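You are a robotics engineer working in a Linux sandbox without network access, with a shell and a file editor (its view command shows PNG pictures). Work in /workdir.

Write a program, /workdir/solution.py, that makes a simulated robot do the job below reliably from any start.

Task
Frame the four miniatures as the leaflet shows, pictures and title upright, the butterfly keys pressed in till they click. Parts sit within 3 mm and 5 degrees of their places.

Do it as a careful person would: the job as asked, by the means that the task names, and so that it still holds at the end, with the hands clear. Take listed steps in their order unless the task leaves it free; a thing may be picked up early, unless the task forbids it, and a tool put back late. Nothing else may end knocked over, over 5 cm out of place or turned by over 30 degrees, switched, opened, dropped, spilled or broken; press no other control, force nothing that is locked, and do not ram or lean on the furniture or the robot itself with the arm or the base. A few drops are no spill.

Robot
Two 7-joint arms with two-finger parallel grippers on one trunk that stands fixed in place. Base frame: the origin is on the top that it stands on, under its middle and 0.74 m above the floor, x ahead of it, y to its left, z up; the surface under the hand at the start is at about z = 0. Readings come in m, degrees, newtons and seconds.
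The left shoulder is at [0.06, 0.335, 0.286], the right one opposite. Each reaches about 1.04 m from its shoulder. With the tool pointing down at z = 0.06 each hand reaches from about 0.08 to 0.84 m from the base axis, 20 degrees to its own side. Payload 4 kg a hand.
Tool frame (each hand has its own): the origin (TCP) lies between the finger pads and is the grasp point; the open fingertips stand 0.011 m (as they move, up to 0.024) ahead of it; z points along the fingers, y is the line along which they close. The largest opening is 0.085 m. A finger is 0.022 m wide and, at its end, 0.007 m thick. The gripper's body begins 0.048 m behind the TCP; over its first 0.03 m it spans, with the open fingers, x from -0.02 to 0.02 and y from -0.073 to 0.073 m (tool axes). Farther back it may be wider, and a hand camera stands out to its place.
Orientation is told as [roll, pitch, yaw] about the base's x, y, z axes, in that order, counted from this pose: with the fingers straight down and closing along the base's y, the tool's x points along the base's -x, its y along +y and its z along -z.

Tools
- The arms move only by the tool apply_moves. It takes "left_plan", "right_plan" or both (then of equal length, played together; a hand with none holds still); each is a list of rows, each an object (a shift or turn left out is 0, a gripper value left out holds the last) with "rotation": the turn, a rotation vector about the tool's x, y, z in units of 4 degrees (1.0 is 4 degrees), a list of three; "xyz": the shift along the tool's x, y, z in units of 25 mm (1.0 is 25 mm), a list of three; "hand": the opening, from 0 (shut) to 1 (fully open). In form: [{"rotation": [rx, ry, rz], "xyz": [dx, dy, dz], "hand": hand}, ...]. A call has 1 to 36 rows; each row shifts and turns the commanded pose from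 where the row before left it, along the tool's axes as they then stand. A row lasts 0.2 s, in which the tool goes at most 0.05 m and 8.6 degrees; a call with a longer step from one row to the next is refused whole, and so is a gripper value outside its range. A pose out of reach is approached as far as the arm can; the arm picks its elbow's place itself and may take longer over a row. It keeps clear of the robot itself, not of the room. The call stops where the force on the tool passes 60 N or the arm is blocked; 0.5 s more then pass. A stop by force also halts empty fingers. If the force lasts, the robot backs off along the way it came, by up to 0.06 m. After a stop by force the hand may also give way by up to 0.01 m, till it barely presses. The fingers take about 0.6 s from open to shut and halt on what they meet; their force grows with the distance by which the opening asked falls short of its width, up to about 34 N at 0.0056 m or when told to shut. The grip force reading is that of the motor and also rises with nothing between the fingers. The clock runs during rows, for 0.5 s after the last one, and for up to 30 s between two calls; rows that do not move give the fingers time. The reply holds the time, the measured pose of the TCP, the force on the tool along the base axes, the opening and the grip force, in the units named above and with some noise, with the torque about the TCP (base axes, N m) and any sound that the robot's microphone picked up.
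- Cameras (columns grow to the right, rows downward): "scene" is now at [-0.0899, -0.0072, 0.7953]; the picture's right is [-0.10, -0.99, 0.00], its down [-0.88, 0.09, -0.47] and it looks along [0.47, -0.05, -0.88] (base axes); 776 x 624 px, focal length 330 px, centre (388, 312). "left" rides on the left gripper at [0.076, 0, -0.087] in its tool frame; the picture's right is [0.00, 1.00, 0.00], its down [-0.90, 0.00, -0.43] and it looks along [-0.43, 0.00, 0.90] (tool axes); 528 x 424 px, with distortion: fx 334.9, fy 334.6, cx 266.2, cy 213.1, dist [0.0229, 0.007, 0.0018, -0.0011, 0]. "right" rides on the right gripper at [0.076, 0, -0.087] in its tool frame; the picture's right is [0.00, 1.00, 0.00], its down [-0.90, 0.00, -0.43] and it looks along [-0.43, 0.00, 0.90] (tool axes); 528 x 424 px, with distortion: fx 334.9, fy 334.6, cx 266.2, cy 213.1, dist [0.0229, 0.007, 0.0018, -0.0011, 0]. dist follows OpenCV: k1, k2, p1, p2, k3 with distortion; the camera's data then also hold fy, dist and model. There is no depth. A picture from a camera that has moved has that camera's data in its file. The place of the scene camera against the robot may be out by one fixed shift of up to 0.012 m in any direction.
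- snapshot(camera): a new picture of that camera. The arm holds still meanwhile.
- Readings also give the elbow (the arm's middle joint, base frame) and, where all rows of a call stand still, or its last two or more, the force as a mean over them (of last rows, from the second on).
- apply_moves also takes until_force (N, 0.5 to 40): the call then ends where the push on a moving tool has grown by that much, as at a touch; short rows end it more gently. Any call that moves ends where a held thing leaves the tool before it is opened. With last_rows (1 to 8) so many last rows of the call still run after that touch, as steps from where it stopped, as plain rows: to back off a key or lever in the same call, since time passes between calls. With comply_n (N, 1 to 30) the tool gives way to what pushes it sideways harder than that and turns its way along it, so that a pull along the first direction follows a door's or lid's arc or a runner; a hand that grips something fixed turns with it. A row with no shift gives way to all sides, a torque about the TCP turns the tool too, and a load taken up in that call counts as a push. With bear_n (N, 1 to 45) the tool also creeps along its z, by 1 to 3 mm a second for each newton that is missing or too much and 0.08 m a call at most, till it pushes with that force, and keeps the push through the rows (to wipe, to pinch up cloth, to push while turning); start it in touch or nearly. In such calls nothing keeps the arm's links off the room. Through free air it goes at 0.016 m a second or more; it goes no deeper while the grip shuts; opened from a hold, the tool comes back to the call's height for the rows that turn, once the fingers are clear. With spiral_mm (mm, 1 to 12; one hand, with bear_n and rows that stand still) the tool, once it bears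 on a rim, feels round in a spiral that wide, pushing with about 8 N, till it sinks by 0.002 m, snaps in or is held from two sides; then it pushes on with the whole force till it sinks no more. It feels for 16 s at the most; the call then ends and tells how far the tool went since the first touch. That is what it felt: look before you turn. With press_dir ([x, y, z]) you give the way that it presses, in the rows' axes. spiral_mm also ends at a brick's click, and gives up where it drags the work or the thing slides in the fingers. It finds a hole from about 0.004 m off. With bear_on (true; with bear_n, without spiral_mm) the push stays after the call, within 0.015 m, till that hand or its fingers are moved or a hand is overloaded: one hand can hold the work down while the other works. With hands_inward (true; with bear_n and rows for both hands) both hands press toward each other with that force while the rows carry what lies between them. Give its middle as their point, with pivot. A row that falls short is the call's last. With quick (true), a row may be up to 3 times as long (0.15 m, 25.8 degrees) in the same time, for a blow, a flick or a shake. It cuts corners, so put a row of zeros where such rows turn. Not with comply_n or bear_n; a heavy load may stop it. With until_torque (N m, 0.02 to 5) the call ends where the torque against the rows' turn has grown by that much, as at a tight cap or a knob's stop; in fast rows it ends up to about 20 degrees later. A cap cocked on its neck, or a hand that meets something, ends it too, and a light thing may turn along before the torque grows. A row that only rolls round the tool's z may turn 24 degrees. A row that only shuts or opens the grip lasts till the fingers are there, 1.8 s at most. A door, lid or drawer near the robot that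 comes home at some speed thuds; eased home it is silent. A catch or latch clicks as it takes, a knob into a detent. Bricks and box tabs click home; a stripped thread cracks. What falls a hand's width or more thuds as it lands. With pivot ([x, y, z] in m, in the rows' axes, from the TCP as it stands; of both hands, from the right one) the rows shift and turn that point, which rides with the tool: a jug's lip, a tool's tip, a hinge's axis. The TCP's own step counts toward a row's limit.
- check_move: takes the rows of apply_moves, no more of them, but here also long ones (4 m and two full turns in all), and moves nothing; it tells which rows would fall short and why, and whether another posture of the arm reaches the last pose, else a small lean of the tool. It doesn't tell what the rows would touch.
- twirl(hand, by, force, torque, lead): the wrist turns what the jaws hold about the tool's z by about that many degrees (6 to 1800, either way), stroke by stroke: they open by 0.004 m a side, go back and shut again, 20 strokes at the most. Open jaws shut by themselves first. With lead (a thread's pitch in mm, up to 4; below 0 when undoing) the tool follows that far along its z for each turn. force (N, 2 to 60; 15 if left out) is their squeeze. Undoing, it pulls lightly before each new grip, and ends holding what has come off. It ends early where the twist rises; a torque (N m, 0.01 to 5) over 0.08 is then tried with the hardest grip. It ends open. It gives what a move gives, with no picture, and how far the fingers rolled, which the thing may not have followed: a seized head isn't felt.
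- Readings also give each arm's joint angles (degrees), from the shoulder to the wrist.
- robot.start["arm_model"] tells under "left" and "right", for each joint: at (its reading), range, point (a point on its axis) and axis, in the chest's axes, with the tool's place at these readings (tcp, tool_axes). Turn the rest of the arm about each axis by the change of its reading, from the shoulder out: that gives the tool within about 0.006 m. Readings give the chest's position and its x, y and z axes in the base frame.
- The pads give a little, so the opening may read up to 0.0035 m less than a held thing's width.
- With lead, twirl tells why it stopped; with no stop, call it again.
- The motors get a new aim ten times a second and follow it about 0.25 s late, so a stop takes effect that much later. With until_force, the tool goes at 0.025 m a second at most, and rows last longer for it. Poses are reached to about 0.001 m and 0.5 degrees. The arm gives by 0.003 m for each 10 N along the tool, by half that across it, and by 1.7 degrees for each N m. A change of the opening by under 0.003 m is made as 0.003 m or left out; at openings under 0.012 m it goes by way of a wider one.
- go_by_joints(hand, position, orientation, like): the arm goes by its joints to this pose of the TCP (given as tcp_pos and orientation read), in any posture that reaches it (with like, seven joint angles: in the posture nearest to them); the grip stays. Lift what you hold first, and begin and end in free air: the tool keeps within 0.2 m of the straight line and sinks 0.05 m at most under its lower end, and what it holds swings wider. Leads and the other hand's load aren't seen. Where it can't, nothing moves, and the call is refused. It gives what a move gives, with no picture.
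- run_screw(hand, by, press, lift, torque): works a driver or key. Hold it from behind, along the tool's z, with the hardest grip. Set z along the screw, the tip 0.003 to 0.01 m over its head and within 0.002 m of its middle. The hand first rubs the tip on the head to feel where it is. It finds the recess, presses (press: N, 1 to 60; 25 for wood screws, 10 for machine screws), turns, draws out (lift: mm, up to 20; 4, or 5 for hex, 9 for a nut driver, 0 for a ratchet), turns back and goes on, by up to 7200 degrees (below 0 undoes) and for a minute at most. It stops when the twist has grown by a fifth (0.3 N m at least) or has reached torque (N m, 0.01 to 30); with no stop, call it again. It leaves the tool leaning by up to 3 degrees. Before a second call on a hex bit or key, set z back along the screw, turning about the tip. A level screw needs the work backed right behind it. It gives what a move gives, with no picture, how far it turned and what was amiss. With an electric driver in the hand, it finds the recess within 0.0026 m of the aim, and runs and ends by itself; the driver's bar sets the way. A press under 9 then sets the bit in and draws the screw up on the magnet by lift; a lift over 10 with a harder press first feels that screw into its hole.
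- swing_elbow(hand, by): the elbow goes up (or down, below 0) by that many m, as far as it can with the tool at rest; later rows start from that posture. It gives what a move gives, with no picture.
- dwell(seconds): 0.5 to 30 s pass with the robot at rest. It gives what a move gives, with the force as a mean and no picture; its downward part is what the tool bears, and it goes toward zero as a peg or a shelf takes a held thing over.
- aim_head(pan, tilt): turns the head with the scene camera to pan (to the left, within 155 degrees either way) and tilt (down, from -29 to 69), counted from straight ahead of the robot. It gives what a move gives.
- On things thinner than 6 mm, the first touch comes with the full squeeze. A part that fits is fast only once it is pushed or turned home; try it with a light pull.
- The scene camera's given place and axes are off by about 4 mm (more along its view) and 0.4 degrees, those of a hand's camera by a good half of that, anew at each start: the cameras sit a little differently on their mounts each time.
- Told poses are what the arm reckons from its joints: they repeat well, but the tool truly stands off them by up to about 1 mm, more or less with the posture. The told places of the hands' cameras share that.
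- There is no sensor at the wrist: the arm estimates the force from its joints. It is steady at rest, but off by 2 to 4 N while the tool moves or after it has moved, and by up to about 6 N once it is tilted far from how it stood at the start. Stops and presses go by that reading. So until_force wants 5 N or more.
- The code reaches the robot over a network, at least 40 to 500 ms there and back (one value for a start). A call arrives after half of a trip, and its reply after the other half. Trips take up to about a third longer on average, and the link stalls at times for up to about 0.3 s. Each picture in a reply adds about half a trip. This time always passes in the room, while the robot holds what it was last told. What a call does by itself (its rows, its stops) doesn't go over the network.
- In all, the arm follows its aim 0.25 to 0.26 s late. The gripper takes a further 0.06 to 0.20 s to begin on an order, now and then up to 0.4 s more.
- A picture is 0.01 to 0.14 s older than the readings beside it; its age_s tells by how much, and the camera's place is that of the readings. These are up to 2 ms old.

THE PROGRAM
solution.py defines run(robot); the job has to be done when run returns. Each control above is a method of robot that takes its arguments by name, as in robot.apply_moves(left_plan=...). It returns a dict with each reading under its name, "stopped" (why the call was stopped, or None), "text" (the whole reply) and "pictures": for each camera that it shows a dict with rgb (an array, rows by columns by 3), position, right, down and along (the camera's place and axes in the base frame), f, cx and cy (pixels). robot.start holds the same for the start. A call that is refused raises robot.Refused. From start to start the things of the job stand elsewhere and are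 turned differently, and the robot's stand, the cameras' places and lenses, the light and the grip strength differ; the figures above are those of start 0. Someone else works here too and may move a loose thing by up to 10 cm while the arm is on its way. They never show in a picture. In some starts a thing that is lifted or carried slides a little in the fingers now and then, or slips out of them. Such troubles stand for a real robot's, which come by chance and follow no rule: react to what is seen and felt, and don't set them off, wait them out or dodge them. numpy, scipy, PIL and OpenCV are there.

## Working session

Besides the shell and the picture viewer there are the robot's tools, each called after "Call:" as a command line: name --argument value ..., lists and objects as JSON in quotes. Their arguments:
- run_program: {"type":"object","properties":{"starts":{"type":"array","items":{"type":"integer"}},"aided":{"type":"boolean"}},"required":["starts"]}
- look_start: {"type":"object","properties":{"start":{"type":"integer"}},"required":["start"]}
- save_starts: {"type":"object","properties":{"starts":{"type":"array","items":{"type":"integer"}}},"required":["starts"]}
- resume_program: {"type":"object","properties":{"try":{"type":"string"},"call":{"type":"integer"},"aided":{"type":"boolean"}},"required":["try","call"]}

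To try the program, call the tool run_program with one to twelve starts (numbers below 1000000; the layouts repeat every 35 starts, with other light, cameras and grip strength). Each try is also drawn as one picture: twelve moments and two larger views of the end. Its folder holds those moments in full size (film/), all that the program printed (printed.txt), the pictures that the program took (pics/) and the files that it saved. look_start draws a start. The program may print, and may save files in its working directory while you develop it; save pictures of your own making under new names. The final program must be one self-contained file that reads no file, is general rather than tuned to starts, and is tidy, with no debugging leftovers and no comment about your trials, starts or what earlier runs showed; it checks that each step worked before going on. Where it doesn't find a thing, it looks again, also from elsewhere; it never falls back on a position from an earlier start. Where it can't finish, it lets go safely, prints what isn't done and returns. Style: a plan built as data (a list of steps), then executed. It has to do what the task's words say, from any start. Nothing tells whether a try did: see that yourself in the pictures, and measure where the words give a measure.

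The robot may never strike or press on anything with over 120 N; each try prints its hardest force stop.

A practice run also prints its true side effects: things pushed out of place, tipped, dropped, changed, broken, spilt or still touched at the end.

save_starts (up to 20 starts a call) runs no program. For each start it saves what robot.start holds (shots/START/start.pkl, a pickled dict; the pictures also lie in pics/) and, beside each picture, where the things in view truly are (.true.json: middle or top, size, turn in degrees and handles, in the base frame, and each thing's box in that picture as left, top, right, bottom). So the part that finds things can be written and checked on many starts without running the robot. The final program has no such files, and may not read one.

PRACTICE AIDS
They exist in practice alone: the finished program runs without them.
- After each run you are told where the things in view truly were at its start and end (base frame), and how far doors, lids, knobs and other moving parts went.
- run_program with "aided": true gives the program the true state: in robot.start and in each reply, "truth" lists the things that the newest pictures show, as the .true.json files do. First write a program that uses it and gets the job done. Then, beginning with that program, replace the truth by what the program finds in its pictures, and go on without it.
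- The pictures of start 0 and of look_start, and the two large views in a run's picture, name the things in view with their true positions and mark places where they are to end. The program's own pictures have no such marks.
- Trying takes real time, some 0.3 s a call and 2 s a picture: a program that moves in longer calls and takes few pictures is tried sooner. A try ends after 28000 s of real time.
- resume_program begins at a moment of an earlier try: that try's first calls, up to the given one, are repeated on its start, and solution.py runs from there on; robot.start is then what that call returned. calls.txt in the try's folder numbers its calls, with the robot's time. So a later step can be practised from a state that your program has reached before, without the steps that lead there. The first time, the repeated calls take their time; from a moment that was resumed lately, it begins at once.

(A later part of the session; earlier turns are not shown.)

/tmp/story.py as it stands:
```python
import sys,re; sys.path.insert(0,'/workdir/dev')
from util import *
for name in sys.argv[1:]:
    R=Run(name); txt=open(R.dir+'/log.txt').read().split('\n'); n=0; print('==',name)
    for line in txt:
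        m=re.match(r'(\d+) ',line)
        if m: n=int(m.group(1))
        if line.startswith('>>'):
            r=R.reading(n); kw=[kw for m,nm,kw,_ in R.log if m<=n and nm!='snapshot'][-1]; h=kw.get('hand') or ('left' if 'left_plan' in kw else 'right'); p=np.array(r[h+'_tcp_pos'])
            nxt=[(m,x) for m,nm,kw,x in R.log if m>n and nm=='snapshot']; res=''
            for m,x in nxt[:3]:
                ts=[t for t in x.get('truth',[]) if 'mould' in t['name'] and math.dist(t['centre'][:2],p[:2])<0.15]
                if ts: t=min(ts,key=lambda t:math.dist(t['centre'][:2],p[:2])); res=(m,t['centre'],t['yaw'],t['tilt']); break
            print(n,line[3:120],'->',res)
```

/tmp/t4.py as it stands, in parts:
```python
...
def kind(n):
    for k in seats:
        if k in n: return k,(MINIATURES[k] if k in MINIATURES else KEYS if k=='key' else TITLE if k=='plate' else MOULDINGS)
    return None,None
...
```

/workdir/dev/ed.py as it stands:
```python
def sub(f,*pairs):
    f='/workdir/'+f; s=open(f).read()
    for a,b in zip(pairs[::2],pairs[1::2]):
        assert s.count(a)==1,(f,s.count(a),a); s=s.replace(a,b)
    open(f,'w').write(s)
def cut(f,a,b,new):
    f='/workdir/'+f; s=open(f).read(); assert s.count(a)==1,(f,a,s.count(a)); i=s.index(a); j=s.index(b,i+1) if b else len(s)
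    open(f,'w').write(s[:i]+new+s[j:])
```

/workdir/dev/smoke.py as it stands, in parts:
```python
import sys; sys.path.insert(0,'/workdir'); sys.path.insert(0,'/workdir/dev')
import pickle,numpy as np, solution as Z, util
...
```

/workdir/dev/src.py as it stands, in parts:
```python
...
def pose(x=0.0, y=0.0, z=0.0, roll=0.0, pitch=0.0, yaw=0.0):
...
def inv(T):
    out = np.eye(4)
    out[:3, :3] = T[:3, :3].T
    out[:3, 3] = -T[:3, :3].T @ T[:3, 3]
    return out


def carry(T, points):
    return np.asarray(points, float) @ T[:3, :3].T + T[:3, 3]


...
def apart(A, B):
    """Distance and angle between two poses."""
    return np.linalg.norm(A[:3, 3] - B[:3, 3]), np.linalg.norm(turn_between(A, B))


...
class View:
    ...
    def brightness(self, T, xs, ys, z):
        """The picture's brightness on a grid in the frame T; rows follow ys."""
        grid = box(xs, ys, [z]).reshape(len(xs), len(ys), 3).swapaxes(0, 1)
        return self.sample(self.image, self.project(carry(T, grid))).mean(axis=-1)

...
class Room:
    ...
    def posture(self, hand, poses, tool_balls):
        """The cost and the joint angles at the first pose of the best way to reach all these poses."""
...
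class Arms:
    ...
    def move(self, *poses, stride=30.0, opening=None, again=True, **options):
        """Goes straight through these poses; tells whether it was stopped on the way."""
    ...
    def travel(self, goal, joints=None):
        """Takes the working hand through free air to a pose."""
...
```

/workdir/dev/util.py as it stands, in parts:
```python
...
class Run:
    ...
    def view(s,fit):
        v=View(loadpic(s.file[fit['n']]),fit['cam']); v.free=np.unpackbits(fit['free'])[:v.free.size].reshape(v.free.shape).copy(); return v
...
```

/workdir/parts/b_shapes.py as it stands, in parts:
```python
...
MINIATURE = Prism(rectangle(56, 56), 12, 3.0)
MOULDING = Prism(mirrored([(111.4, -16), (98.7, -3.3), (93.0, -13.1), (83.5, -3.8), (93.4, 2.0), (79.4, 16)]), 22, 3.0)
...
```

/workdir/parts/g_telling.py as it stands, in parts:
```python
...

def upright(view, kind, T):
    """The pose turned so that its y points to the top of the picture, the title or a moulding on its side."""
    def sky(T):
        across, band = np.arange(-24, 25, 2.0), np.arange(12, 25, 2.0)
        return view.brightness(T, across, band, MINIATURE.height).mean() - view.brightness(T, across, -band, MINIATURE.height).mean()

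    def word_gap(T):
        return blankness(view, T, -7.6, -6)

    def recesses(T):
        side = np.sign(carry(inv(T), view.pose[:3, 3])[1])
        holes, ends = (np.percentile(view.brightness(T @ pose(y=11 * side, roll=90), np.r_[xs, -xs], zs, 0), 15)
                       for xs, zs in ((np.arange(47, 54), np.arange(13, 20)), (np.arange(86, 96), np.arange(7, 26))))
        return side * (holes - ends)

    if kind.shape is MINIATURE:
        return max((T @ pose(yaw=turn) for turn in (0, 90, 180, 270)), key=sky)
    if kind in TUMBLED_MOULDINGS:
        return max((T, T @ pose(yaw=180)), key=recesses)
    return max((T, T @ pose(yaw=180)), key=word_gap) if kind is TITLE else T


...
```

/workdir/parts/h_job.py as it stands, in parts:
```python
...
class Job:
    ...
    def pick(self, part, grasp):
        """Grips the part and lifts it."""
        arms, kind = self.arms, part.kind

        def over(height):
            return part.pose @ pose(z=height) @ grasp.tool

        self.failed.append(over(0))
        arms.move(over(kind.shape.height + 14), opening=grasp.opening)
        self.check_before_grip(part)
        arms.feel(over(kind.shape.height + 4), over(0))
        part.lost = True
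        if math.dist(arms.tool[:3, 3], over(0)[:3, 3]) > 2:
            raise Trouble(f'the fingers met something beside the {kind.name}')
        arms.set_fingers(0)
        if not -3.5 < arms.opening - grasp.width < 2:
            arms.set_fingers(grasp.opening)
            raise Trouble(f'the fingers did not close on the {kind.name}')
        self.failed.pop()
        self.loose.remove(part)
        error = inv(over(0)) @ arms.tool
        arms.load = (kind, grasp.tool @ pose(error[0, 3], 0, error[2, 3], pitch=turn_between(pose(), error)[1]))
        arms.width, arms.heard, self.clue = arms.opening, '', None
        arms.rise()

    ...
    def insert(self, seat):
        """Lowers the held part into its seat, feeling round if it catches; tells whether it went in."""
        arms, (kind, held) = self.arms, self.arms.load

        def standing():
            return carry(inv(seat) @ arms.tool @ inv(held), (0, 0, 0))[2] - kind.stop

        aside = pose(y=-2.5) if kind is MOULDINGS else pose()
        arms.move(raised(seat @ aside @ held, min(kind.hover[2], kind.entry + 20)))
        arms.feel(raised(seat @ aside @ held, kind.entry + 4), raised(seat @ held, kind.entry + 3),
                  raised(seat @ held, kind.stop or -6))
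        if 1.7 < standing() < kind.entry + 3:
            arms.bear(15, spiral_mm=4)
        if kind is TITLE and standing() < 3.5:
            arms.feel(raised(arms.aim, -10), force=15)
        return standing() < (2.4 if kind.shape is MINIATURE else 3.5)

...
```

```bash
cd /workdir && cat > /tmp/e.py <<'EOF'
import sys; sys.path.insert(0,'/workdir/dev')
from ed import *
cut('parts/g_telling.py','    def recesses(T):','    if kind.shape is MINIATURE:','')
sub('parts/g_telling.py','''        return max((T, T @ pose(yaw=180)), key=recesses)
''','''        facing = T @ pose(yaw=180 * (carry(inv(T), view.pose[:3, 3])[1] < 0))
        return facing @ pose(yaw=180 * shows_peg_holes(view, facing))
''')
sub('parts/g_telling.py','''def upright(view, kind, T):''','''def shows_peg_holes(view, T):
    """Whether a moulding on its side has two dark dots, as far apart as the pegs, on its face towards y."""
    face = view.brightness(T @ pose(y=MOULDING.height / 2, roll=90), np.arange(-85, 86), np.arange(13, 20), 0)
    darkest = cv2.blur(face, (3, 3)).min(axis=0)
    return np.maximum(darkest[:-100], darkest[100:]).min() < 0.68 * np.median(face)


def upright(view, kind, T):''')
sub('parts/h_job.py','''        self.failed.append(over(0))
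        arms.move(over(kind.shape.height + 14), opening=grasp.opening)
''','''        self.failed.append(over(0))
        if apart(arms.tool, over(0))[1] > 25:
            arms.travel(over(100), arms.room.posture(arms.hand, [over(100), over(0)], arms.balls)[1])
        arms.move(over(kind.shape.height + 14), opening=grasp.opening)
''')
sub('parts/h_job.py','if 1.7 < standing() < kind.entry + 3:','if 1.7 < standing() < kind.entry + 5:')
EOF
python3 /tmp/e.py && cat dev/ed.py && sed -n 1,45p parts/g_telling.py && sed -i 's/s.n>800/s.n>520/' dev/hooks.py && python3 dev/build.py dev x_mould.py && python3 dev/smoke.py
```

```text
def sub(f,*pairs):
    f='/workdir/'+f; s=open(f).read()
    for a,b in zip(pairs[::2],pairs[1::2]):
        assert s.count(a)==1,(f,s.count(a),a); s=s.replace(a,b)
    open(f,'w').write(s)
def cut(f,a,b,new):
    f='/workdir/'+f; s=open(f).read(); assert s.count(a)==1,(f,a,s.count(a)); i=s.index(a); j=s.index(b,i+1) if b else len(s)
    open(f,'w').write(s[:i]+new+s[j:])
# ---------------------------------------------------------------- making things out

def blankness(view, T, start, end):
    """How bright a stretch of the plate's line of lettering is against the brass beside it."""
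    along = np.arange(start, end, 0.4)
    line, beside = (view.brightness(T, along, across, PLATE.height).mean() for across in (np.arange(-2, 2.1, 0.5), (-6, -5, 5, 6)))
    return line / (beside + 1)


def shows_peg_holes(view, T):
    """Whether a moulding on its side has two dark dots, as far apart as the pegs, on its face towards y."""
    face = view.brightness(T @ pose(y=MOULDING.height / 2, roll=90), np.arange(-85, 86), np.arange(13, 20), 0)
    darkest = cv2.blur(face, (3, 3)).min(axis=0)
    return np.maximum(darkest[:-100], darkest[100:]).min() < 0.68 * np.median(face)


def upright(view, kind, T):
    """The pose turned so that its y points to the top of the picture, the title or a moulding on its side."""
    def sky(T):
        across, band = np.arange(-24, 25, 2.0), np.arange(12, 25, 2.0)
        return view.brightness(T, across, band, MINIATURE.height).mean() - view.brightness(T, across, -band, MINIATURE.height).mean()

    def word_gap(T):
        return blankness(view, T, -7.6, -6)

    if kind.shape is MINIATURE:
        return max((T @ pose(yaw=turn) for turn in (0, 90, 180, 270)), key=sky)
    if kind in TUMBLED_MOULDINGS:
        facing = T @ pose(yaw=180 * (carry(inv(T), view.pose[:3, 3])[1] < 0))
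        return facing @ pose(yaw=180 * shows_peg_holes(view, facing))
    return max((T, T @ pose(yaw=180)), key=word_gap) if kind is TITLE else T


def has_pins(view, T):
    """Whether something stands out from a moulding at both places of the pins."""
    def contrast(place):
        pin, beside = (view.sample(view.tones, view.project(carry(T @ place, points))) for points in
                       (box((-1.5, 0, 1.5), (-1.5, 0, 1.5), (24, 27, 30)), box((-16, -12, 12, 16), (-2, 0, 2), [MOULDING.height])))
        return np.percentile(np.linalg.norm(pin - np.median(beside, axis=0), axis=1), 80)

    return bool(min(contrast(place) for _, place in PINS) > 0.2)


def likely_poses(view, kind, centre, half, floor, least):
    step, turn = max(1.0, kind.shape.radius / 50), min(10, round(300 / kind.shape.radius))
1728 lines
158 {'held_pose', 'right_face', 'spot', 'resting'}
     fit held moulding [298.33, -58.6, 61.39, 0.19, -0.16, -90.01] d [2.68, -0.07, -1.59, -0.01, -0.06, -0.11] sup 0.78 seen 0.58
UNDEFINED x top
UNDEFINED up top
UNDEFINED side top
UNDEFINED colour top
UNDEFINED shape top
UNDEFINED tips top
UNDEFINED kind top
UNDEFINED ways top
UNDEFINED y top
UNDEFINED name top
UNDEFINED turn top
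UNDEFINED k top
UNDEFINED v top
butterfly key 13 left cost 21 [ 176. -150.    5.   70.    0.  -90.] 0.3s
butterfly key 13 left cost 18 [440. 216.   5.  70.   0.   0.] 0.1s
butterfly key 12.4 left cost 16 [ 164. -270.    6.   70.    0.   90.] 0.5s
butterfly key 12.4 left cost 18 [440. 216.   6.  70.   0.   0.] 0.0s
butterfly key 22 left cost 16 [ 160. -270.    6.   70.    0.   90.] 0.4s
butterfly key 22 left cost 18 [440. 220.   6.  70.   0.   0.] 0.0s
title plate 9 left cost 20 [ 215. -314.    8.   70.    0. -180.] 0.3s
title plate 9 left cost 18 [440. 214.   8.  70.   0.   0.] 0.0s
title plate 18 left cost 21 [ 178. -150.    4.   70.    0.  -90.] 0.1s
title plate 18 left cost 18 [440. 218.   4.  70.   0.   0.] 0.0s
moulding 32 right cost 8 [ 205. -344.    8.   48.    0.   60.] 0.4s bench 0.0 [  1.  28.   9.  42.  14.  80.  91. 123.]
moulding 32 right cost 10 [ 205. -344.    8.   48.    0.   60.] 0.4s bench 0.0 [ 28.   1.  42.   9.  80.  14. 123.  91.]
moulding 32 right cost 8 [170. -70.   0.   0.   0.  90.] 6.5s bench 0.0 [ 15.  15.  34.  34.  70.  70. 163. 163.]
moulding 32 right cost 8 [ 205. -344.    8.   48.    0.   60.] 0.4s bench 0.0 [  1.  28.   9.  42.  14.  80.  91. 123.]
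moulding 32 right cost 10 [ 205. -344.    8.   48.    0.   60.] 0.3s bench 0.0 [ 28.   1.  42.   9.  80.  14. 123.  91.]
moulding 32 right cost 8 [170. -70.   0.   0.   0.  90.] 6.4s bench 0.0 [ 15.  15.  34.  34.  70.  70. 163. 163.]
```

Call:
run_program --starts '[8,9,17,46,47,50]' --aided true

```text
start 8: the program ran to its end; ended at 545 s after 210 calls; force stops 0; side effects: none; picture: runs/018_start8/film.png
truly, at the start (base frame, m): green miniature painting middle [0.325, 0.11, 0.006], turned 139.0 degrees; yellow miniature painting middle [0.299, -0.363, 0.006], turned 43.0 degrees; red miniature painting middle [0.446, -0.361, 0.006], turned -47.0 degrees; blue miniature painting middle [0.177, 0.118, 0.006], turned 66.0 degrees; pinned moulding middle [0.358, -0.461, 0.016], turned 0.0 degrees; moulding middle [0.366, 0.201, 0.011], turned -2.0 degrees; moulding middle [0.188, -0.223, 0.011], turned 0.0 degrees; moulding middle [0.427, 0.278, 0.011], turned 5.0 degrees; title plate middle [0.393, -0.237, 0.005], turned 5.0 degrees; butterfly key middle [0.152, 0.034, 0.007], turned 112.0 degrees; butterfly key middle [0.396, 0.119, 0.007], turned -156.0 degrees; butterfly key middle [0.192, -0.109, 0.007], turned -127.0 degrees; butterfly key middle [0.386, 0.386, 0.007], turned -68.0 degrees; leaflet middle [0.64, -0.13, 0.133], turned -84.0 degrees; frame back middle [0.345, -0.07, 0.015], turned -90.0 degrees; shut pencil case middle [0.365, 0.485, 0.017], turned -82.0 degrees
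truly, at the end (base frame, m): green miniature painting middle [0.325, 0.11, 0.006], turned 139.0 degrees; yellow miniature painting middle [0.299, -0.363, 0.006], turned 43.0 degrees; red miniature painting middle [0.446, -0.361, 0.006], turned -47.0 degrees; blue miniature painting middle [0.177, 0.118, 0.006], turned 66.0 degrees; pinned moulding middle [0.249, -0.07, 0.031], turned -90.0 degrees; moulding middle [0.345, -0.167, 0.026], turned 0.0 degrees; moulding middle [0.188, -0.223, 0.011], turned 0.0 degrees; moulding middle [0.441, -0.07, 0.026], turned 90.0 degrees; title plate middle [0.393, -0.237, 0.005], turned 5.0 degrees; butterfly key middle [0.152, 0.034, 0.007], turned 112.0 degrees; butterfly key middle [0.396, 0.119, 0.007], turned -156.0 degrees; butterfly key middle [0.192, -0.109, 0.007], turned -127.0 degrees; butterfly key middle [0.386, 0.386, 0.007], turned -68.0 degrees; sketchbook middle [0.355, -0.625, 0.009], turned -95.0 degrees; shut pencil case middle [0.365, 0.485, 0.017], turned -82.0 degrees
upset: a pose is out of reach
upset: a pose is out of reach
upset: the moulding is out of reach
upset: the moulding is out of reach
let fall [495.34, 250.02, 15.04, -70.0, 0.0, 90.0]
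let fall [494.53, 250.02, 13.86, -60.0, 0.0, 90.0]
on side MOULDING_ON_SHORT_SIDE
fit the top moulding: the moulding slipped out of the fingers
The miniatures are framed.
calls 210 sim 544.8 real 877

start 9: the program ran to its end; ended at 1496 s after 520 calls; force stops 0; side effects: none; picture: runs/018_start9/film.png
truly, at the start (base frame, m): green miniature painting middle [0.567, 0.258, 0.006], turned -37.0 degrees; yellow miniature painting middle [0.388, -0.245, 0.006], turned 91.0 degrees; red miniature painting middle [0.276, -0.254, 0.006], turned 60.0 degrees; blue miniature painting middle [0.418, 0.344, 0.006], turned 104.0 degrees; pinned moulding middle [0.296, -0.458, 0.016], turned -174.0 degrees; moulding middle [0.124, 0.152, 0.011], turned 174.0 degrees; moulding middle [0.268, -0.369, 0.011], turned 2.0 degrees; moulding middle [0.306, 0.246, 0.011], turned 10.0 degrees; title plate middle [0.468, -0.405, 0.005], turned 66.0 degrees; butterfly key middle [0.287, 0.104, 0.007], turned -69.0 degrees; butterfly key middle [0.496, -0.101, 0.007], turned 12.0 degrees; butterfly key middle [0.169, -0.013, 0.007], turned -38.0 degrees; butterfly key middle [0.143, 0.253, 0.007], turned -136.0 degrees; shut pencil case middle [0.365, 0.485, 0.017], turned -82.0 degrees; brush tin middle [0.688, 0.517, 0.101], turned -90.0 degrees; leaflet middle [0.65, -0.067, 0.133], turned -96.0 degrees
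truly, at the end (base frame, m): green miniature painting middle [0.567, 0.258, 0.006], turned -37.0 degrees; yellow miniature painting middle [0.388, -0.245, 0.006], turned 91.0 degrees; red miniature painting middle [0.276, -0.254, 0.006], turned 60.0 degrees; blue miniature painting middle [0.418, 0.344, 0.006], turned 104.0 degrees; pinned moulding middle [0.249, -0.07, 0.031], turned -90.0 degrees; moulding middle [0.261, -0.415, 0.028], turned 56.0 degrees; moulding middle [0.268, -0.368, 0.011], turned 2.0 degrees; moulding middle [0.345, -0.166, 0.026], turned 0.0 degrees; title plate middle [0.468, -0.405, 0.005], turned 66.0 degrees; butterfly key middle [0.287, 0.104, 0.007], turned -69.0 degrees; butterfly key middle [0.496, -0.101, 0.007], turned 12.0 degrees; butterfly key middle [0.169, -0.013, 0.007], turned -38.0 degrees; butterfly key middle [0.143, 0.253, 0.007], turned -136.0 degrees; frame back middle [0.345, -0.07, 0.015], turned -90.0 degrees; leaflet middle [0.65, -0.067, 0.133], turned -96.0 degrees; shut pencil case middle [0.365, 0.485, 0.017], turned -82.0 degrees
upset: a pose is out of reach
upset: a pose is out of reach
upset: the moulding is out of reach
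let fall [251.05, -404.7, 15.04, 70.0, -0.0, 60.0]
let fall [300.24, 218.38, 13.86, 60.0, 0.0, 30.0]
on side MOULDING_ON_SHORT_SIDE
fit the right moulding: the moulding is no longer where it was
upset: the moulding is out of reach
upset: the fingers did not close on the moulding
fit the top moulding: the fingers did not close on the moulding
CRASH RuntimeError('too many calls') [(1598, 'stand_clear'), (928, 'park'), (885, 'travel'), (1658, 'call')]
calls 522 sim 1496.0 real 2448

start 17: the program ran to its end; ended at 682 s after 239 calls; force stops 0; side effects: none; picture: runs/018_start17/film.png
truly, at the start (base frame, m): green miniature painting middle [0.126, 0.0, 0.006], turned 133.0 degrees; yellow miniature painting middle [0.296, -0.285, 0.006], turned -58.0 degrees; red miniature painting middle [0.514, -0.004, 0.006], turned -106.0 degrees; blue miniature painting middle [0.292, 0.38, 0.006], turned 18.0 degrees; pinned moulding middle [0.635, -0.445, 0.016], turned 51.0 degrees; moulding middle [0.391, 0.207, 0.011], turned 25.0 degrees; moulding middle [0.346, -0.422, 0.011], turned 22.0 degrees; moulding middle [0.335, 0.305, 0.011], turned 0.0 degrees; title plate middle [0.397, -0.289, 0.005], turned -115.0 degrees; butterfly key middle [0.322, 0.099, 0.007], turned 26.0 degrees; butterfly key middle [0.244, 0.095, 0.007], turned 133.0 degrees; butterfly key middle [0.117, 0.179, 0.007], turned -162.0 degrees; butterfly key middle [0.403, 0.111, 0.007], turned 178.0 degrees; frame back middle [0.345, -0.07, 0.015], turned -90.0 degrees; leaflet middle [0.671, -0.064, 0.133], turned -90.0 degrees; shut pencil case middle [0.365, 0.485, 0.017], turned -82.0 degrees
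truly, at the end (base frame, m): green miniature painting middle [0.126, 0.0, 0.006], turned 133.0 degrees; yellow miniature painting middle [0.296, -0.285, 0.006], turned -58.0 degrees; red miniature painting middle [0.514, -0.004, 0.006], turned -106.0 degrees; blue miniature painting middle [0.292, 0.38, 0.006], turned 18.0 degrees; pinned moulding middle [0.249, -0.07, 0.031], turned -90.0 degrees; moulding middle [0.345, -0.166, 0.026], turned 0.0 degrees; moulding middle [0.346, -0.422, 0.011], turned 22.0 degrees; moulding middle [0.441, -0.07, 0.026], turned 90.0 degrees; title plate middle [0.397, -0.289, 0.005], turned -115.0 degrees; butterfly key middle [0.322, 0.099, 0.007], turned 26.0 degrees; butterfly key middle [0.244, 0.095, 0.007], turned 133.0 degrees; butterfly key middle [0.117, 0.179, 0.007], turned -162.0 degrees; butterfly key middle [0.403, 0.111, 0.007], turned 178.0 degrees; sketchbook middle [0.355, -0.625, 0.009], turned -95.0 degrees; shut pencil case middle [0.365, 0.485, 0.017], turned -82.0 degrees
upset: a pose is out of reach
upset: a pose is out of reach
let fall [390.24, 258.27, 13.86, 60.0, 0.0, 30.0]
on side MOULDING_ON_SHORT_SIDE
let fall [300.24, 221.77, 13.86, -60.0, 0.0, -30.0]
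on side MOULDING_ON_SHORT_SIDE
The miniatures are framed.
calls 239 sim 681.8 real 1074

start 46: the program ran to its end; ended at 1185 s after 392 calls; force stops 0; side effects: none; picture: runs/018_start46/film.png
truly, at the start (base frame, m): green miniature painting middle [0.194, -0.092, 0.006], turned 174.0 degrees; yellow miniature painting middle [0.501, -0.469, 0.006], turned 79.0 degrees; red miniature painting middle [0.408, -0.569, 0.006], turned 149.0 degrees; blue miniature painting middle [0.479, -0.031, 0.006], turned -161.0 degrees; pinned moulding middle [0.191, -0.674, 0.016], turned -176.0 degrees; moulding middle [0.223, 0.037, 0.011], turned 177.0 degrees; moulding middle [0.21, -0.45, 0.011], turned -180.0 degrees; moulding middle [0.132, 0.147, 0.011], turned 25.0 degrees; title plate middle [0.466, -0.682, 0.005], turned 165.0 degrees; butterfly key middle [0.317, -0.114, 0.007], turned -16.0 degrees; butterfly key middle [0.404, 0.082, 0.007], turned 57.0 degrees; butterfly key middle [0.162, -0.018, 0.007], turned 5.0 degrees; butterfly key middle [0.359, -0.049, 0.007], turned 166.0 degrees; leaflet middle [0.657, -0.243, 0.133], turned -89.0 degrees; frame back middle [0.345, -0.27, 0.015], turned -90.0 degrees
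truly, at the end (base frame, m): green miniature painting middle [0.194, -0.092, 0.006], turned 174.0 degrees; yellow miniature painting middle [0.501, -0.469, 0.006], turned 79.0 degrees; red miniature painting middle [0.408, -0.569, 0.006], turned 149.0 degrees; blue miniature painting middle [0.479, -0.031, 0.006], turned -161.0 degrees; pinned moulding middle [0.249, -0.27, 0.031], turned -90.0 degrees; moulding middle [0.345, -0.366, 0.026], turned 0.0 degrees; moulding middle [0.213, -0.531, 0.029], turned 123.0 degrees; moulding middle [0.272, -0.633, 0.016], turned 150.0 degrees; title plate middle [0.466, -0.682, 0.005], turned 165.0 degrees; butterfly key middle [0.317, -0.114, 0.007], turned -16.0 degrees; butterfly key middle [0.404, 0.082, 0.007], turned 57.0 degrees; butterfly key middle [0.162, -0.018, 0.007], turned 5.0 degrees; butterfly key middle [0.359, -0.049, 0.007], turned 166.0 degrees; sketchbook middle [0.355, -0.825, 0.009], turned -95.0 degrees
let fall [255.24, -638.09, 13.86, -60.0, 0.0, -30.0]
on side MOULDING_ON_SHORT_SIDE
let fall [255.24, -658.09, 13.86, 60.0, 0.0, 150.0]
upset: the moulding is out of reach
upset: the moulding is out of reach
fit the right moulding: the moulding lies on another face than it seemed
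on side MOULDING_ON_LONG_SIDE
fit the top moulding: the moulding lies on another face than it seemed
fit the top moulding: the moulding lies on another face than it seemed
fit the top moulding: the moulding lies on another face than it seemed
fit the top moulding: the moulding lies on another face than it seemed
fit the top moulding: the moulding is no longer where it was
fit the top moulding: the moulding lies on another face than it seemed
fit the top moulding: the fingers did not close on the moulding
fit the top moulding: the moulding lies on another face than it seemed
Not done: fit the top moulding
calls 392 sim 1185.4 real 1957

start 47: the program ran to its end; ended at 419 s after 162 calls; force stops 0; side effects: none; picture: runs/018_start47/film.png
truly, at the start (base frame, m): green miniature painting middle [0.072, 0.233, 0.006], turned 66.0 degrees; yellow miniature painting middle [0.202, -0.107, 0.006], turned 163.0 degrees; red miniature painting middle [0.575, -0.145, 0.006], turned -178.0 degrees; blue miniature painting middle [0.31, 0.294, 0.006], turned -6.0 degrees; pinned moulding middle [0.236, -0.274, 0.016], turned 4.0 degrees; moulding middle [0.333, 0.384, 0.011], turned 176.0 degrees; moulding middle [0.349, -0.213, 0.011], turned 2.0 degrees; moulding middle [0.439, 0.476, 0.011], turned 1.0 degrees; title plate middle [0.41, -0.118, 0.005], turned 119.0 degrees; butterfly key middle [0.536, 0.362, 0.007], turned 35.0 degrees; butterfly key middle [0.241, 0.471, 0.007], turned -21.0 degrees; butterfly key middle [0.372, 0.54, 0.007], turned 139.0 degrees; butterfly key middle [0.232, 0.283, 0.007], turned -54.0 degrees; shut pencil case middle [0.365, 0.685, 0.017], turned -82.0 degrees; frame back middle [0.345, 0.13,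 0.015], turned -90.0 degrees; brush tin middle [0.688, 0.717, 0.101], turned -90.0 degrees
truly, at the end (base frame, m): green miniature painting middle [0.072, 0.233, 0.006], turned 66.0 degrees; yellow miniature painting middle [0.202, -0.107, 0.006], turned 163.0 degrees; red miniature painting middle [0.575, -0.145, 0.006], turned -178.0 degrees; blue miniature painting middle [0.31, 0.294, 0.006], turned -6.0 degrees; pinned moulding middle [0.249, 0.13, 0.031], turned -90.0 degrees; moulding middle [0.441, 0.129, 0.026], turned 90.0 degrees; moulding middle [0.344, 0.034, 0.026], turned 0.0 degrees; moulding middle [0.439, 0.476, 0.011], turned 1.0 degrees; title plate middle [0.41, -0.118, 0.005], turned 119.0 degrees; butterfly key middle [0.536, 0.362, 0.007], turned 35.0 degrees; butterfly key middle [0.241, 0.471, 0.007], turned -21.0 degrees; butterfly key middle [0.372, 0.54, 0.007], turned 139.0 degrees; butterfly key middle [0.232, 0.283, 0.007], turned -54.0 degrees; shut pencil case middle [0.365, 0.685, 0.017], turned -82.0 degrees; sketchbook middle [0.355, -0.765, 0.009], turned -85.0 degrees
upset: the moulding is out of reach
upset: there is no free way for the arm
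upset: the moulding is out of reach
upset: the fingers did not close on the moulding
upset: a pose is out of reach
upset: a pose is out of reach
The miniatures are framed.
calls 162 sim 419.3 real 690

start 50: the program ran to its end; ended at 668 s after 251 calls; force stops 0; side effects: none; picture: runs/018_start50/film.png
truly, at the start (base frame, m): green miniature painting middle [0.174, 0.042, 0.006], turned 54.0 degrees; yellow miniature painting middle [0.449, -0.073, 0.006], turned 31.0 degrees; red miniature painting middle [0.345, -0.084, 0.006], turned 87.0 degrees; blue miniature painting middle [0.506, 0.306, 0.006], turned 52.0 degrees; pinned moulding middle [0.352, -0.293, 0.016], turned 0.0 degrees; moulding middle [0.381, 0.421, 0.011], turned -3.0 degrees; moulding middle [0.306, -0.189, 0.011], turned -10.0 degrees; moulding middle [0.288, 0.556, 0.011], turned -22.0 degrees; title plate middle [0.566, -0.187, 0.005], turned -59.0 degrees; butterfly key middle [0.185, 0.329, 0.007], turned -84.0 degrees; butterfly key middle [0.165, 0.151, 0.007], turned 124.0 degrees; butterfly key middle [0.492, 0.017, 0.007], turned -81.0 degrees; butterfly key middle [0.344, 0.352, 0.007], turned -80.0 degrees; frame back middle [0.345, 0.13, 0.015], turned -90.0 degrees; shut pencil case middle [0.365, 0.685, 0.017], turned -82.0 degrees; leaflet middle [0.667, 0.125, 0.133], turned -92.0 degrees
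truly, at the end (base frame, m): green miniature painting middle [0.174, 0.042, 0.006], turned 54.0 degrees; yellow miniature painting middle [0.449, -0.073, 0.006], turned 31.0 degrees; red miniature painting middle [0.345, -0.084, 0.006], turned 87.0 degrees; blue miniature painting middle [0.506, 0.306, 0.006], turned 52.0 degrees; pinned moulding middle [0.249, 0.13, 0.031], turned -90.0 degrees; moulding middle [0.441, 0.129, 0.026], turned 90.0 degrees; moulding middle [0.259, -0.15, 0.011], turned 120.0 degrees; moulding middle [0.345, 0.033, 0.026], turned 0.0 degrees; title plate middle [0.566, -0.187, 0.005], turned -59.0 degrees; butterfly key middle [0.185, 0.329, 0.007], turned -84.0 degrees; butterfly key middle [0.165, 0.151, 0.007], turned 124.0 degrees; butterfly key middle [0.492, 0.017, 0.007], turned -81.0 degrees; butterfly key middle [0.344, 0.352, 0.007], turned -80.0 degrees; shut pencil case middle [0.365, 0.685, 0.017], turned -82.0 degrees; sketchbook middle [0.355, -0.765, 0.009], turned -85.0 degrees
upset: the moulding is out of reach
upset: the moulding is out of reach
let fall [305.0, -179.54, 13.86, 60.0, 0.0, 0.0]
upset: there is no free way for the arm
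upset: there is no free way for the arm
let fall [448.95, 465.76, 15.04, -70.0, 0.0, 60.0]
let fall [448.25, 466.17, 13.86, -60.0, 0.0, 60.0]
on side MOULDING_ON_SHORT_SIDE
fit the top moulding: the moulding slipped out of the fingers
The miniatures are framed.
calls 251 sim 668.1 real 1081
```

```bash
cd /workdir; python3 /tmp/story.py 018_start9 018_start46 018_start50 018_start8| cut -c1-200
```

```text
== 018_start9
35 upset: a pose is out of reach -> (48, [0.306, -0.45, 0.016], 0.0, 0)
44 laid moulding MOULDING False [305.0, -449.87, 0.0, 0.0, 0.0, 0.0] False -> (48, [0.306, -0.45, 0.016], 0.0, 0)
53 upset: a pose is out of reach -> (62, [0.304, -0.448, 0.016], 0.0, 0)
58 laid moulding MOULDING False [305.0, -449.87, 0.0, 0.0, 0.0, 0.0] False -> (62, [0.304, -0.448, 0.016], 0.0, 0)
88 laid moulding MOULDING False [305.0, 210.13, 0.0, 0.0, 0.0, 150.0] False -> (92, [0.305, 0.21, 0.011], 150.0, 0)
92 upset: the moulding is out of reach -> (94, [0.268, -0.369, 0.011], 2.0, 0)
106 let fall [251.05, -404.7, 15.04, 70.0, -0.0, 60.0] -> (110, [0.261, -0.415, 0.028], 56.0, 10)
127 let fall [300.24, 218.38, 13.86, 60.0, 0.0, 30.0] -> (131, [0.31, 0.197, 0.016], 33.0, 90)
150 on side MOULDING_ON_SHORT_SIDE -> (152, [0.31, 0.197, 0.016], 33.0, 90)
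166 laid moulding MOULDING_ON_LONG_SIDE True [299.05, 200.43, 0.0, 0.0, 0.0, 30.0] False -> (171, [0.308, 0.179, 0.011], -150.0, 0)
175 fit the right moulding: the moulding is no longer where it was -> (179, [0.282, 0.259, 0.011], -149.0, 0)
212 upset: the moulding is out of reach -> (214, [0.268, -0.368, 0.011], 2.0, 0)
310 upset: the fingers did not close on the moulding -> (314, [0.249, -0.07, 0.031], -90.0, 0)
381 fit the top moulding: the fingers did not close on the moulding -> (385, [0.345, -0.166, 0.026], 0.0, 0)
520 CRASH RuntimeError('too many calls') [(1598, 'stand_clear'), (928, 'park'), (885, 'travel'), (1658, 'call')] -> 
== 018_start46
39 laid moulding MOULDING False [260.0, -629.84, 0.0, 0.0, 0.0, -30.0] False -> (43, [0.26, -0.63, 0.016], -30.0, 0)
61 let fall [255.24, -638.09, 13.86, -60.0, 0.0, -30.0] -> (65, [0.271, -0.613, 0.016], -28.0, 90)
69 on side MOULDING_ON_SHORT_SIDE -> (71, [0.271, -0.613, 0.016], -28.0, 90)
85 laid moulding MOULDING_ON_SHORT_SIDE True [249.7, -615.78, 0.0, 0.0, 0.0, 120.0] False -> (90, [0.27, -0.604, 0.016], 120.0, 0)
118 laid moulding MOULDING False [260.0, -649.84, 0.0, 0.0, 0.0, 0.0] False -> (122, [0.259, -0.65, 0.011], 0.0, 0)
134 let fall [255.24, -658.09, 13.86, 60.0, 0.0, 150.0] -> (138, [0.272, -0.632, 0.016], 150.0, 90)
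148 upset: the moulding is out of reach -> (150, [0.223, 0.037, 0.011], 177.0, 0)
150 upset: the moulding is out of reach -> (152, [0.21, -0.45, 0.011], -180.0, 0)
164 laid moulding MOULDING False [215.0, -529.84, 0.0, 0.0, 0.0, 120.0] True -> (167, [0.213, -0.531, 0.029], 123.0, 16)
178 fit the right moulding: the moulding lies on another face than it seemed -> (181, [0.272, -0.633, 0.016], 150.0, 90)
203 on side MOULDING_ON_LONG_SIDE -> (205, [0.272, -0.633, 0.016], 150.0, 90)
208 fit the top moulding: the moulding lies on another face than it seemed -> (211, [0.272, -0.633, 0.016], 150.0, 90)
226 fit the top moulding: the moulding lies on another face than it seemed -> (229, [0.272, -0.633, 0.016], 150.0, 90)
232 fit the top moulding: the moulding lies on another face than it seemed -> (235, [0.272, -0.633, 0.016], 150.0, 90)
282 fit the top moulding: the moulding lies on another face than it seemed -> (285, [0.272, -0.633, 0.016], 150.0, 90)
298 fit the top moulding: the moulding is no longer where it was -> (301, [0.272, -0.633, 0.016], 150.0, 90)
340 fit the top moulding: the moulding lies on another face than it seemed -> (345, [0.345, -0.366, 0.026], 0.0, 0)
348 fit the top moulding: the fingers did not close on the moulding -> (352, [0.345, -0.366, 0.026], 0.0, 0)
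391 fit the top moulding: the moulding lies on another face than it seemed -> 
392 Not done: fit the top moulding -> 
== 018_start50
28 upset: the moulding is out of reach -> (31, [0.352, -0.293, 0.016], 0.0, 0)
34 upset: the moulding is out of reach -> (37, [0.352, -0.293, 0.016], 0.0, 0)
66 laid moulding MOULDING False [395.0, 430.93, 0.0, 0.0, 0.0, 150.0] False -> (70, [0.396, 0.431, 0.011], 150.0, 0)
91 let fall [305.0, -179.54, 13.86, 60.0, 0.0, 0.0] -> (95, [0.302, -0.182, 0.011], -7.0, 0)
112 laid moulding MOULDING False [260.0, -149.07, 0.0, 0.0, 0.0, 120.0] False -> (117, [0.259, -0.15, 0.011], 120.0, 0)
122 upset: there is no free way for the arm -> 
127 laid moulding MOULDING False [440.0, 510.93, 0.0, 0.0, 0.0, -30.0] False -> (131, [0.44, 0.511, 0.011], -30.0, 0)
136 upset: there is no free way for the arm -> (145, [0.44, 0.511, 0.011], -30.0, 0)
141 laid moulding MOULDING False [440.0, 510.93, 0.0, 0.0, 0.0, -30.0] False -> (145, [0.44, 0.511, 0.011], -30.0, 0)
171 let fall [448.95, 465.76, 15.04, -70.0, 0.0, 60.0] -> (175, [0.464, 0.451, 0.011], 63.0, 0)
191 let fall [448.25, 466.17, 13.86, -60.0, 0.0, 60.0] -> (195, [0.417, 0.483, 0.016], 60.0, 90)
199 on side MOULDING_ON_SHORT_SIDE -> (201, [0.417, 0.483, 0.016], 60.0, 90)
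207 fit the top moulding: the moulding slipped out of the fingers -> (210, [0.428, 0.475, 0.016], 65.0, 90)
228 laid moulding MOULDING_ON_SHORT_SIDE True [451.89, 450.93, 0.0, 0.0, 0.0, -90.0] False -> (233, [0.427, 0.452, 0.011], -91.0, 0)
251 The miniatures are framed. -> 
== 018_start8
37 upset: a pose is out of reach -> (46, [0.349, -0.469, 0.016], 0.0, 0)
42 laid moulding MOULDING False [350.0, -469.98, 0.0, 0.0, 0.0, 0.0] False -> (46, [0.349, -0.469, 0.016], 0.0, 0)
51 upset: a pose is out of reach -> (63, [0.35, -0.47, 0.016], 0.0, 0)
59 laid moulding MOULDING False [350.0, -469.98, 0.0, 0.0, 0.0, 0.0] False -> (63, [0.35, -0.47, 0.016], 0.0, 0)
85 upset: the moulding is out of reach -> (87, [0.188, -0.223, 0.011], 0.0, 0)
87 upset: the moulding is out of reach -> (89, [0.427, 0.278, 0.011], 5.0, 0)
121 let fall [495.34, 250.02, 15.04, -70.0, 0.0, 90.0] -> (126, [0.488, 0.249, 0.011], 89.0, 0)
144 let fall [494.53, 250.02, 13.86, -60.0, 0.0, 90.0] -> (148, [0.461, 0.25, 0.016], 90.0, 90)
152 on side MOULDING_ON_SHORT_SIDE -> (154, [0.461, 0.25, 0.016], 90.0, 90)
167 laid moulding MOULDING_ON_SHORT_SIDE True [496.89, 250.02, 0.0, 0.0, 0.0, -90.0] False -> (172, [0.475, 0.249, 0.011], -90.0, 0)
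185 fit the top moulding: the moulding slipped out of the fingers -> (188, [0.467, 0.243, 0.011], -85.0, 0)
210 The miniatures are framed. -> 
```

View /workdir/runs/018_start46/film.png

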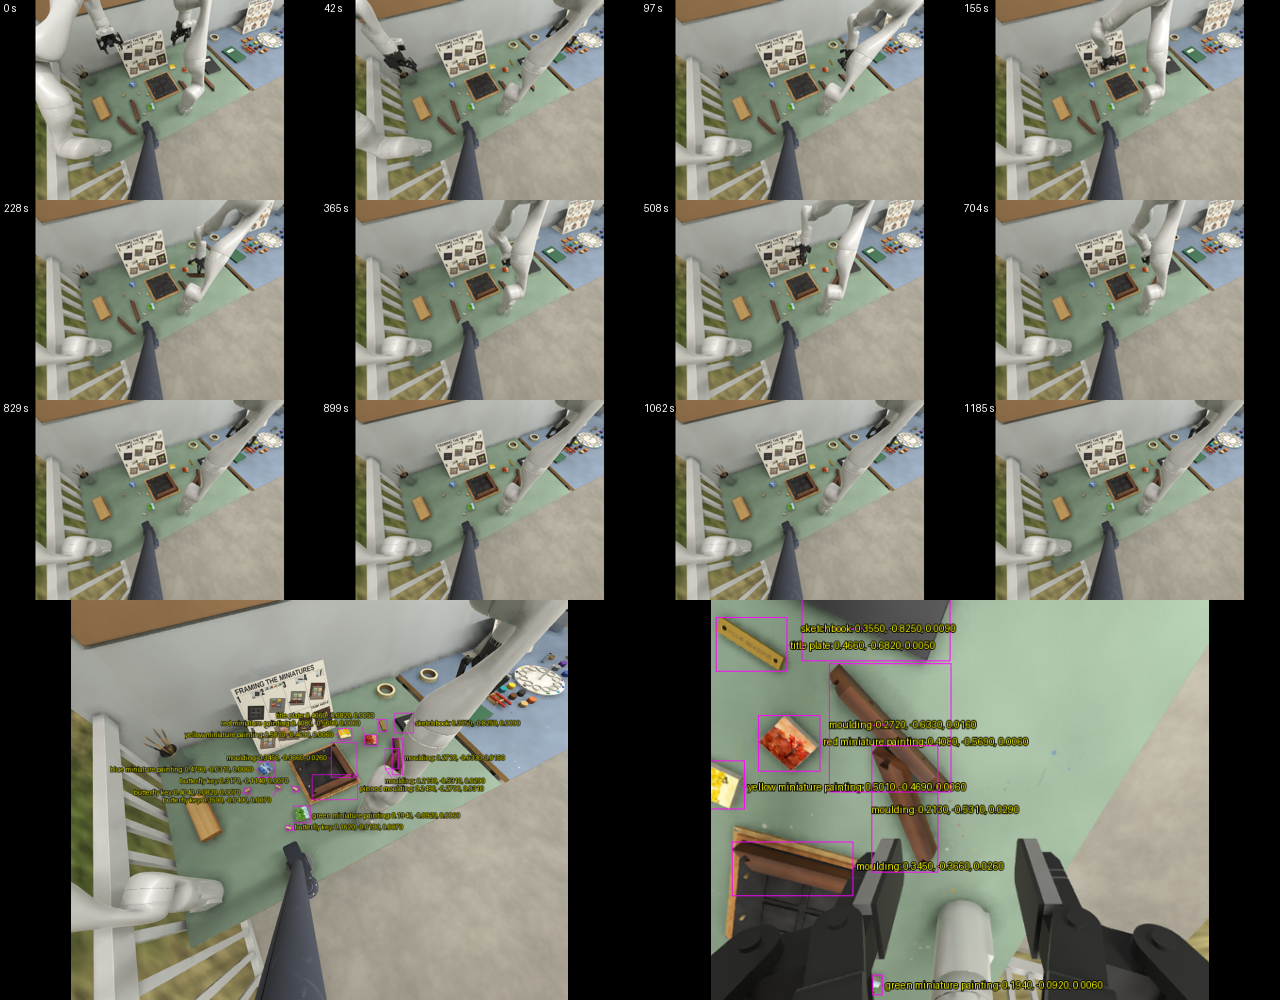

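```bash
cd /workdir && cat dev/show.sh; bash dev/show.sh 018_start46 134 152 6 | cut -c1-200
```

```text
#!/bin/bash
# show.sh run from to : compact log between hook calls
awk -v a=$2 -v b=$3 '{ if ($1 ~ /^[0-9]+$/) n=$1+0; if (n>=a && n<=b) print }' /workdir/runs/$1/log.txt | grep -v "sup 0\.[0-${4:-4}]" | sed -e 's/ \[[-0-9]*, [-0-9]*, [-0-9]*, [-0-9]*, [-0-9]*, [-0-9]*, [-0-9]*\]//' -e "s/'until_force': /uf/" -e 's/stopped in row [0-9]* ([a-z]* hand): //' -e 's/, /,/g' -e 's/   */ /g' -e 's/-0\.0,/0,/g' -e 's/\b0\.0,/0,/g' | cut -c1-170
134 apply r t 345.4 [280.0,-614.8,109.1] [-59.7,-0.1,-30.1] F [0.4,-2.2,0.2] w 70.4 0.0 
>> let fall [255.24,-658.09,13.86,60.0,0,150.0]
135 apply r t 346.7 [280.5,-614.0,109.0] [-59.8,-0.2,-30.1] F [0.5,-2.8,0.0] w 85.1 0.1 
136 apply r t 347.7 [280.4,-614.3,113.6] [-59.8,-0.2,-30.1] F [0.6,-2.7,-0.6] w 85.1 0.1 
137 go_by r t 351.4 [230.5,-687.1,173.7] [0.3,10.2,-89.9] F [0.3,-2.1,-1.0] w 85.1 0.0 
138 snapshot right
139 apply r t 352.7 [280.5,-687.1,173.9] [0.1,10.2,-89.9] F [0.4,-1.5,-1.1] w 85.1 0.0 
140 snapshot right
 fit spot MOULDING_ON_LONG_SIDE [272.16,-631.85,0,0,0,150.02] d [-14.45,0.14,0,0,0,0.02] sup 0.86 seen 1.00
141 go_by r t 364.6 [319.4,-550.1,175.9] [-34.9,0,-30.0] F [0.8,-1.9,-0.5] w 85.1 0.0 
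142 snapshot right
 fit spot MOULDING_ON_SHORT_SIDE [244.25,-616.08,0,0,0,150.02] d [2.89,1.56,0,0,0,0.02] sup 0.87 seen 0.80
 fit spot MOULDING_ON_LONG_SIDE [251.12,-620.05,0,0,0,149.97] d [-5.04,1.56,0,0,0,-0.03] sup 0.77 seen 0.83
143 go_by r t 370.3 [250.2,-607.2,183.7] [-23.9,-4.5,-121.7] F [-0.8,0.2,0.7] w 85.1 0.1 
144 go_by r t 373.7 [196.8,-698.5,175.5] [-35.0,0,149.9] F [1.3,-0.3,-1.6] w 85.1 0.1 
145 snapshot right
 fit inspect MOULDING [209.83,-451.07,-0.02,0,0,-179.74] d [-0.54,0.4,0,0,0,0.1] sup 0.91 seen 1.00
 fit spot MOULDING_ON_SHORT_SIDE [299.12,-647.91,0,0,0,149.9] d [-1.23,-0.15,0,0,0,-0.1] sup 0.93 seen 0.67
 fit spot MOULDING_ON_LONG_SIDE [288.58,-641.79,0,0,0,149.86] d [10.96,-0.18,0,0,0,-0.14] sup 0.82 seen 0.72
146 go_by r t 382.3 [447.1,-338.3,176.5] [-16.5,6.1,-109.2] F [1.4,-0.5,0.0] w 85.1 0.1 
147 go_by r t 386.2 [198.9,38.4,161.0] [-0.2,0,-3.1] F [0,-0.6,-1.1] w 85.1 0.1 
148 snapshot right
 fit spot MOULDING [223.14,37.14,0,0,0,177.23] d [0.35,-0.06,0,0,0,0.23] sup 0.90 seen 1.00
>> upset: the moulding is out of reach
149 go_by r t 422.2 [276.1,-451.0,163.1] [0,-9.8,-179.9] F [1.5,-0.7,-1.1] w 85.1 0.1 
150 snapshot right
 fit spot MOULDING [209.45,-450.7,-0.01,0,0,-179.89] d [2.63,-0.37,-0.01,0,0,0.11] sup 0.85 seen 1.00
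>> upset: the moulding is out of reach
151 go_by r t 429.0 [294.6,-480.9,160.8] [0,0,-179.2] F [0.9,-1.4,-1.4] w 85.1 0.0 
152 snapshot right
 fit spot MOULDING [209.01,-450.73,-0.01,0,0,-179.9] d [-0.76,0.52,-0.01,0,0,0.1] sup 0.85 seen 1.00
```

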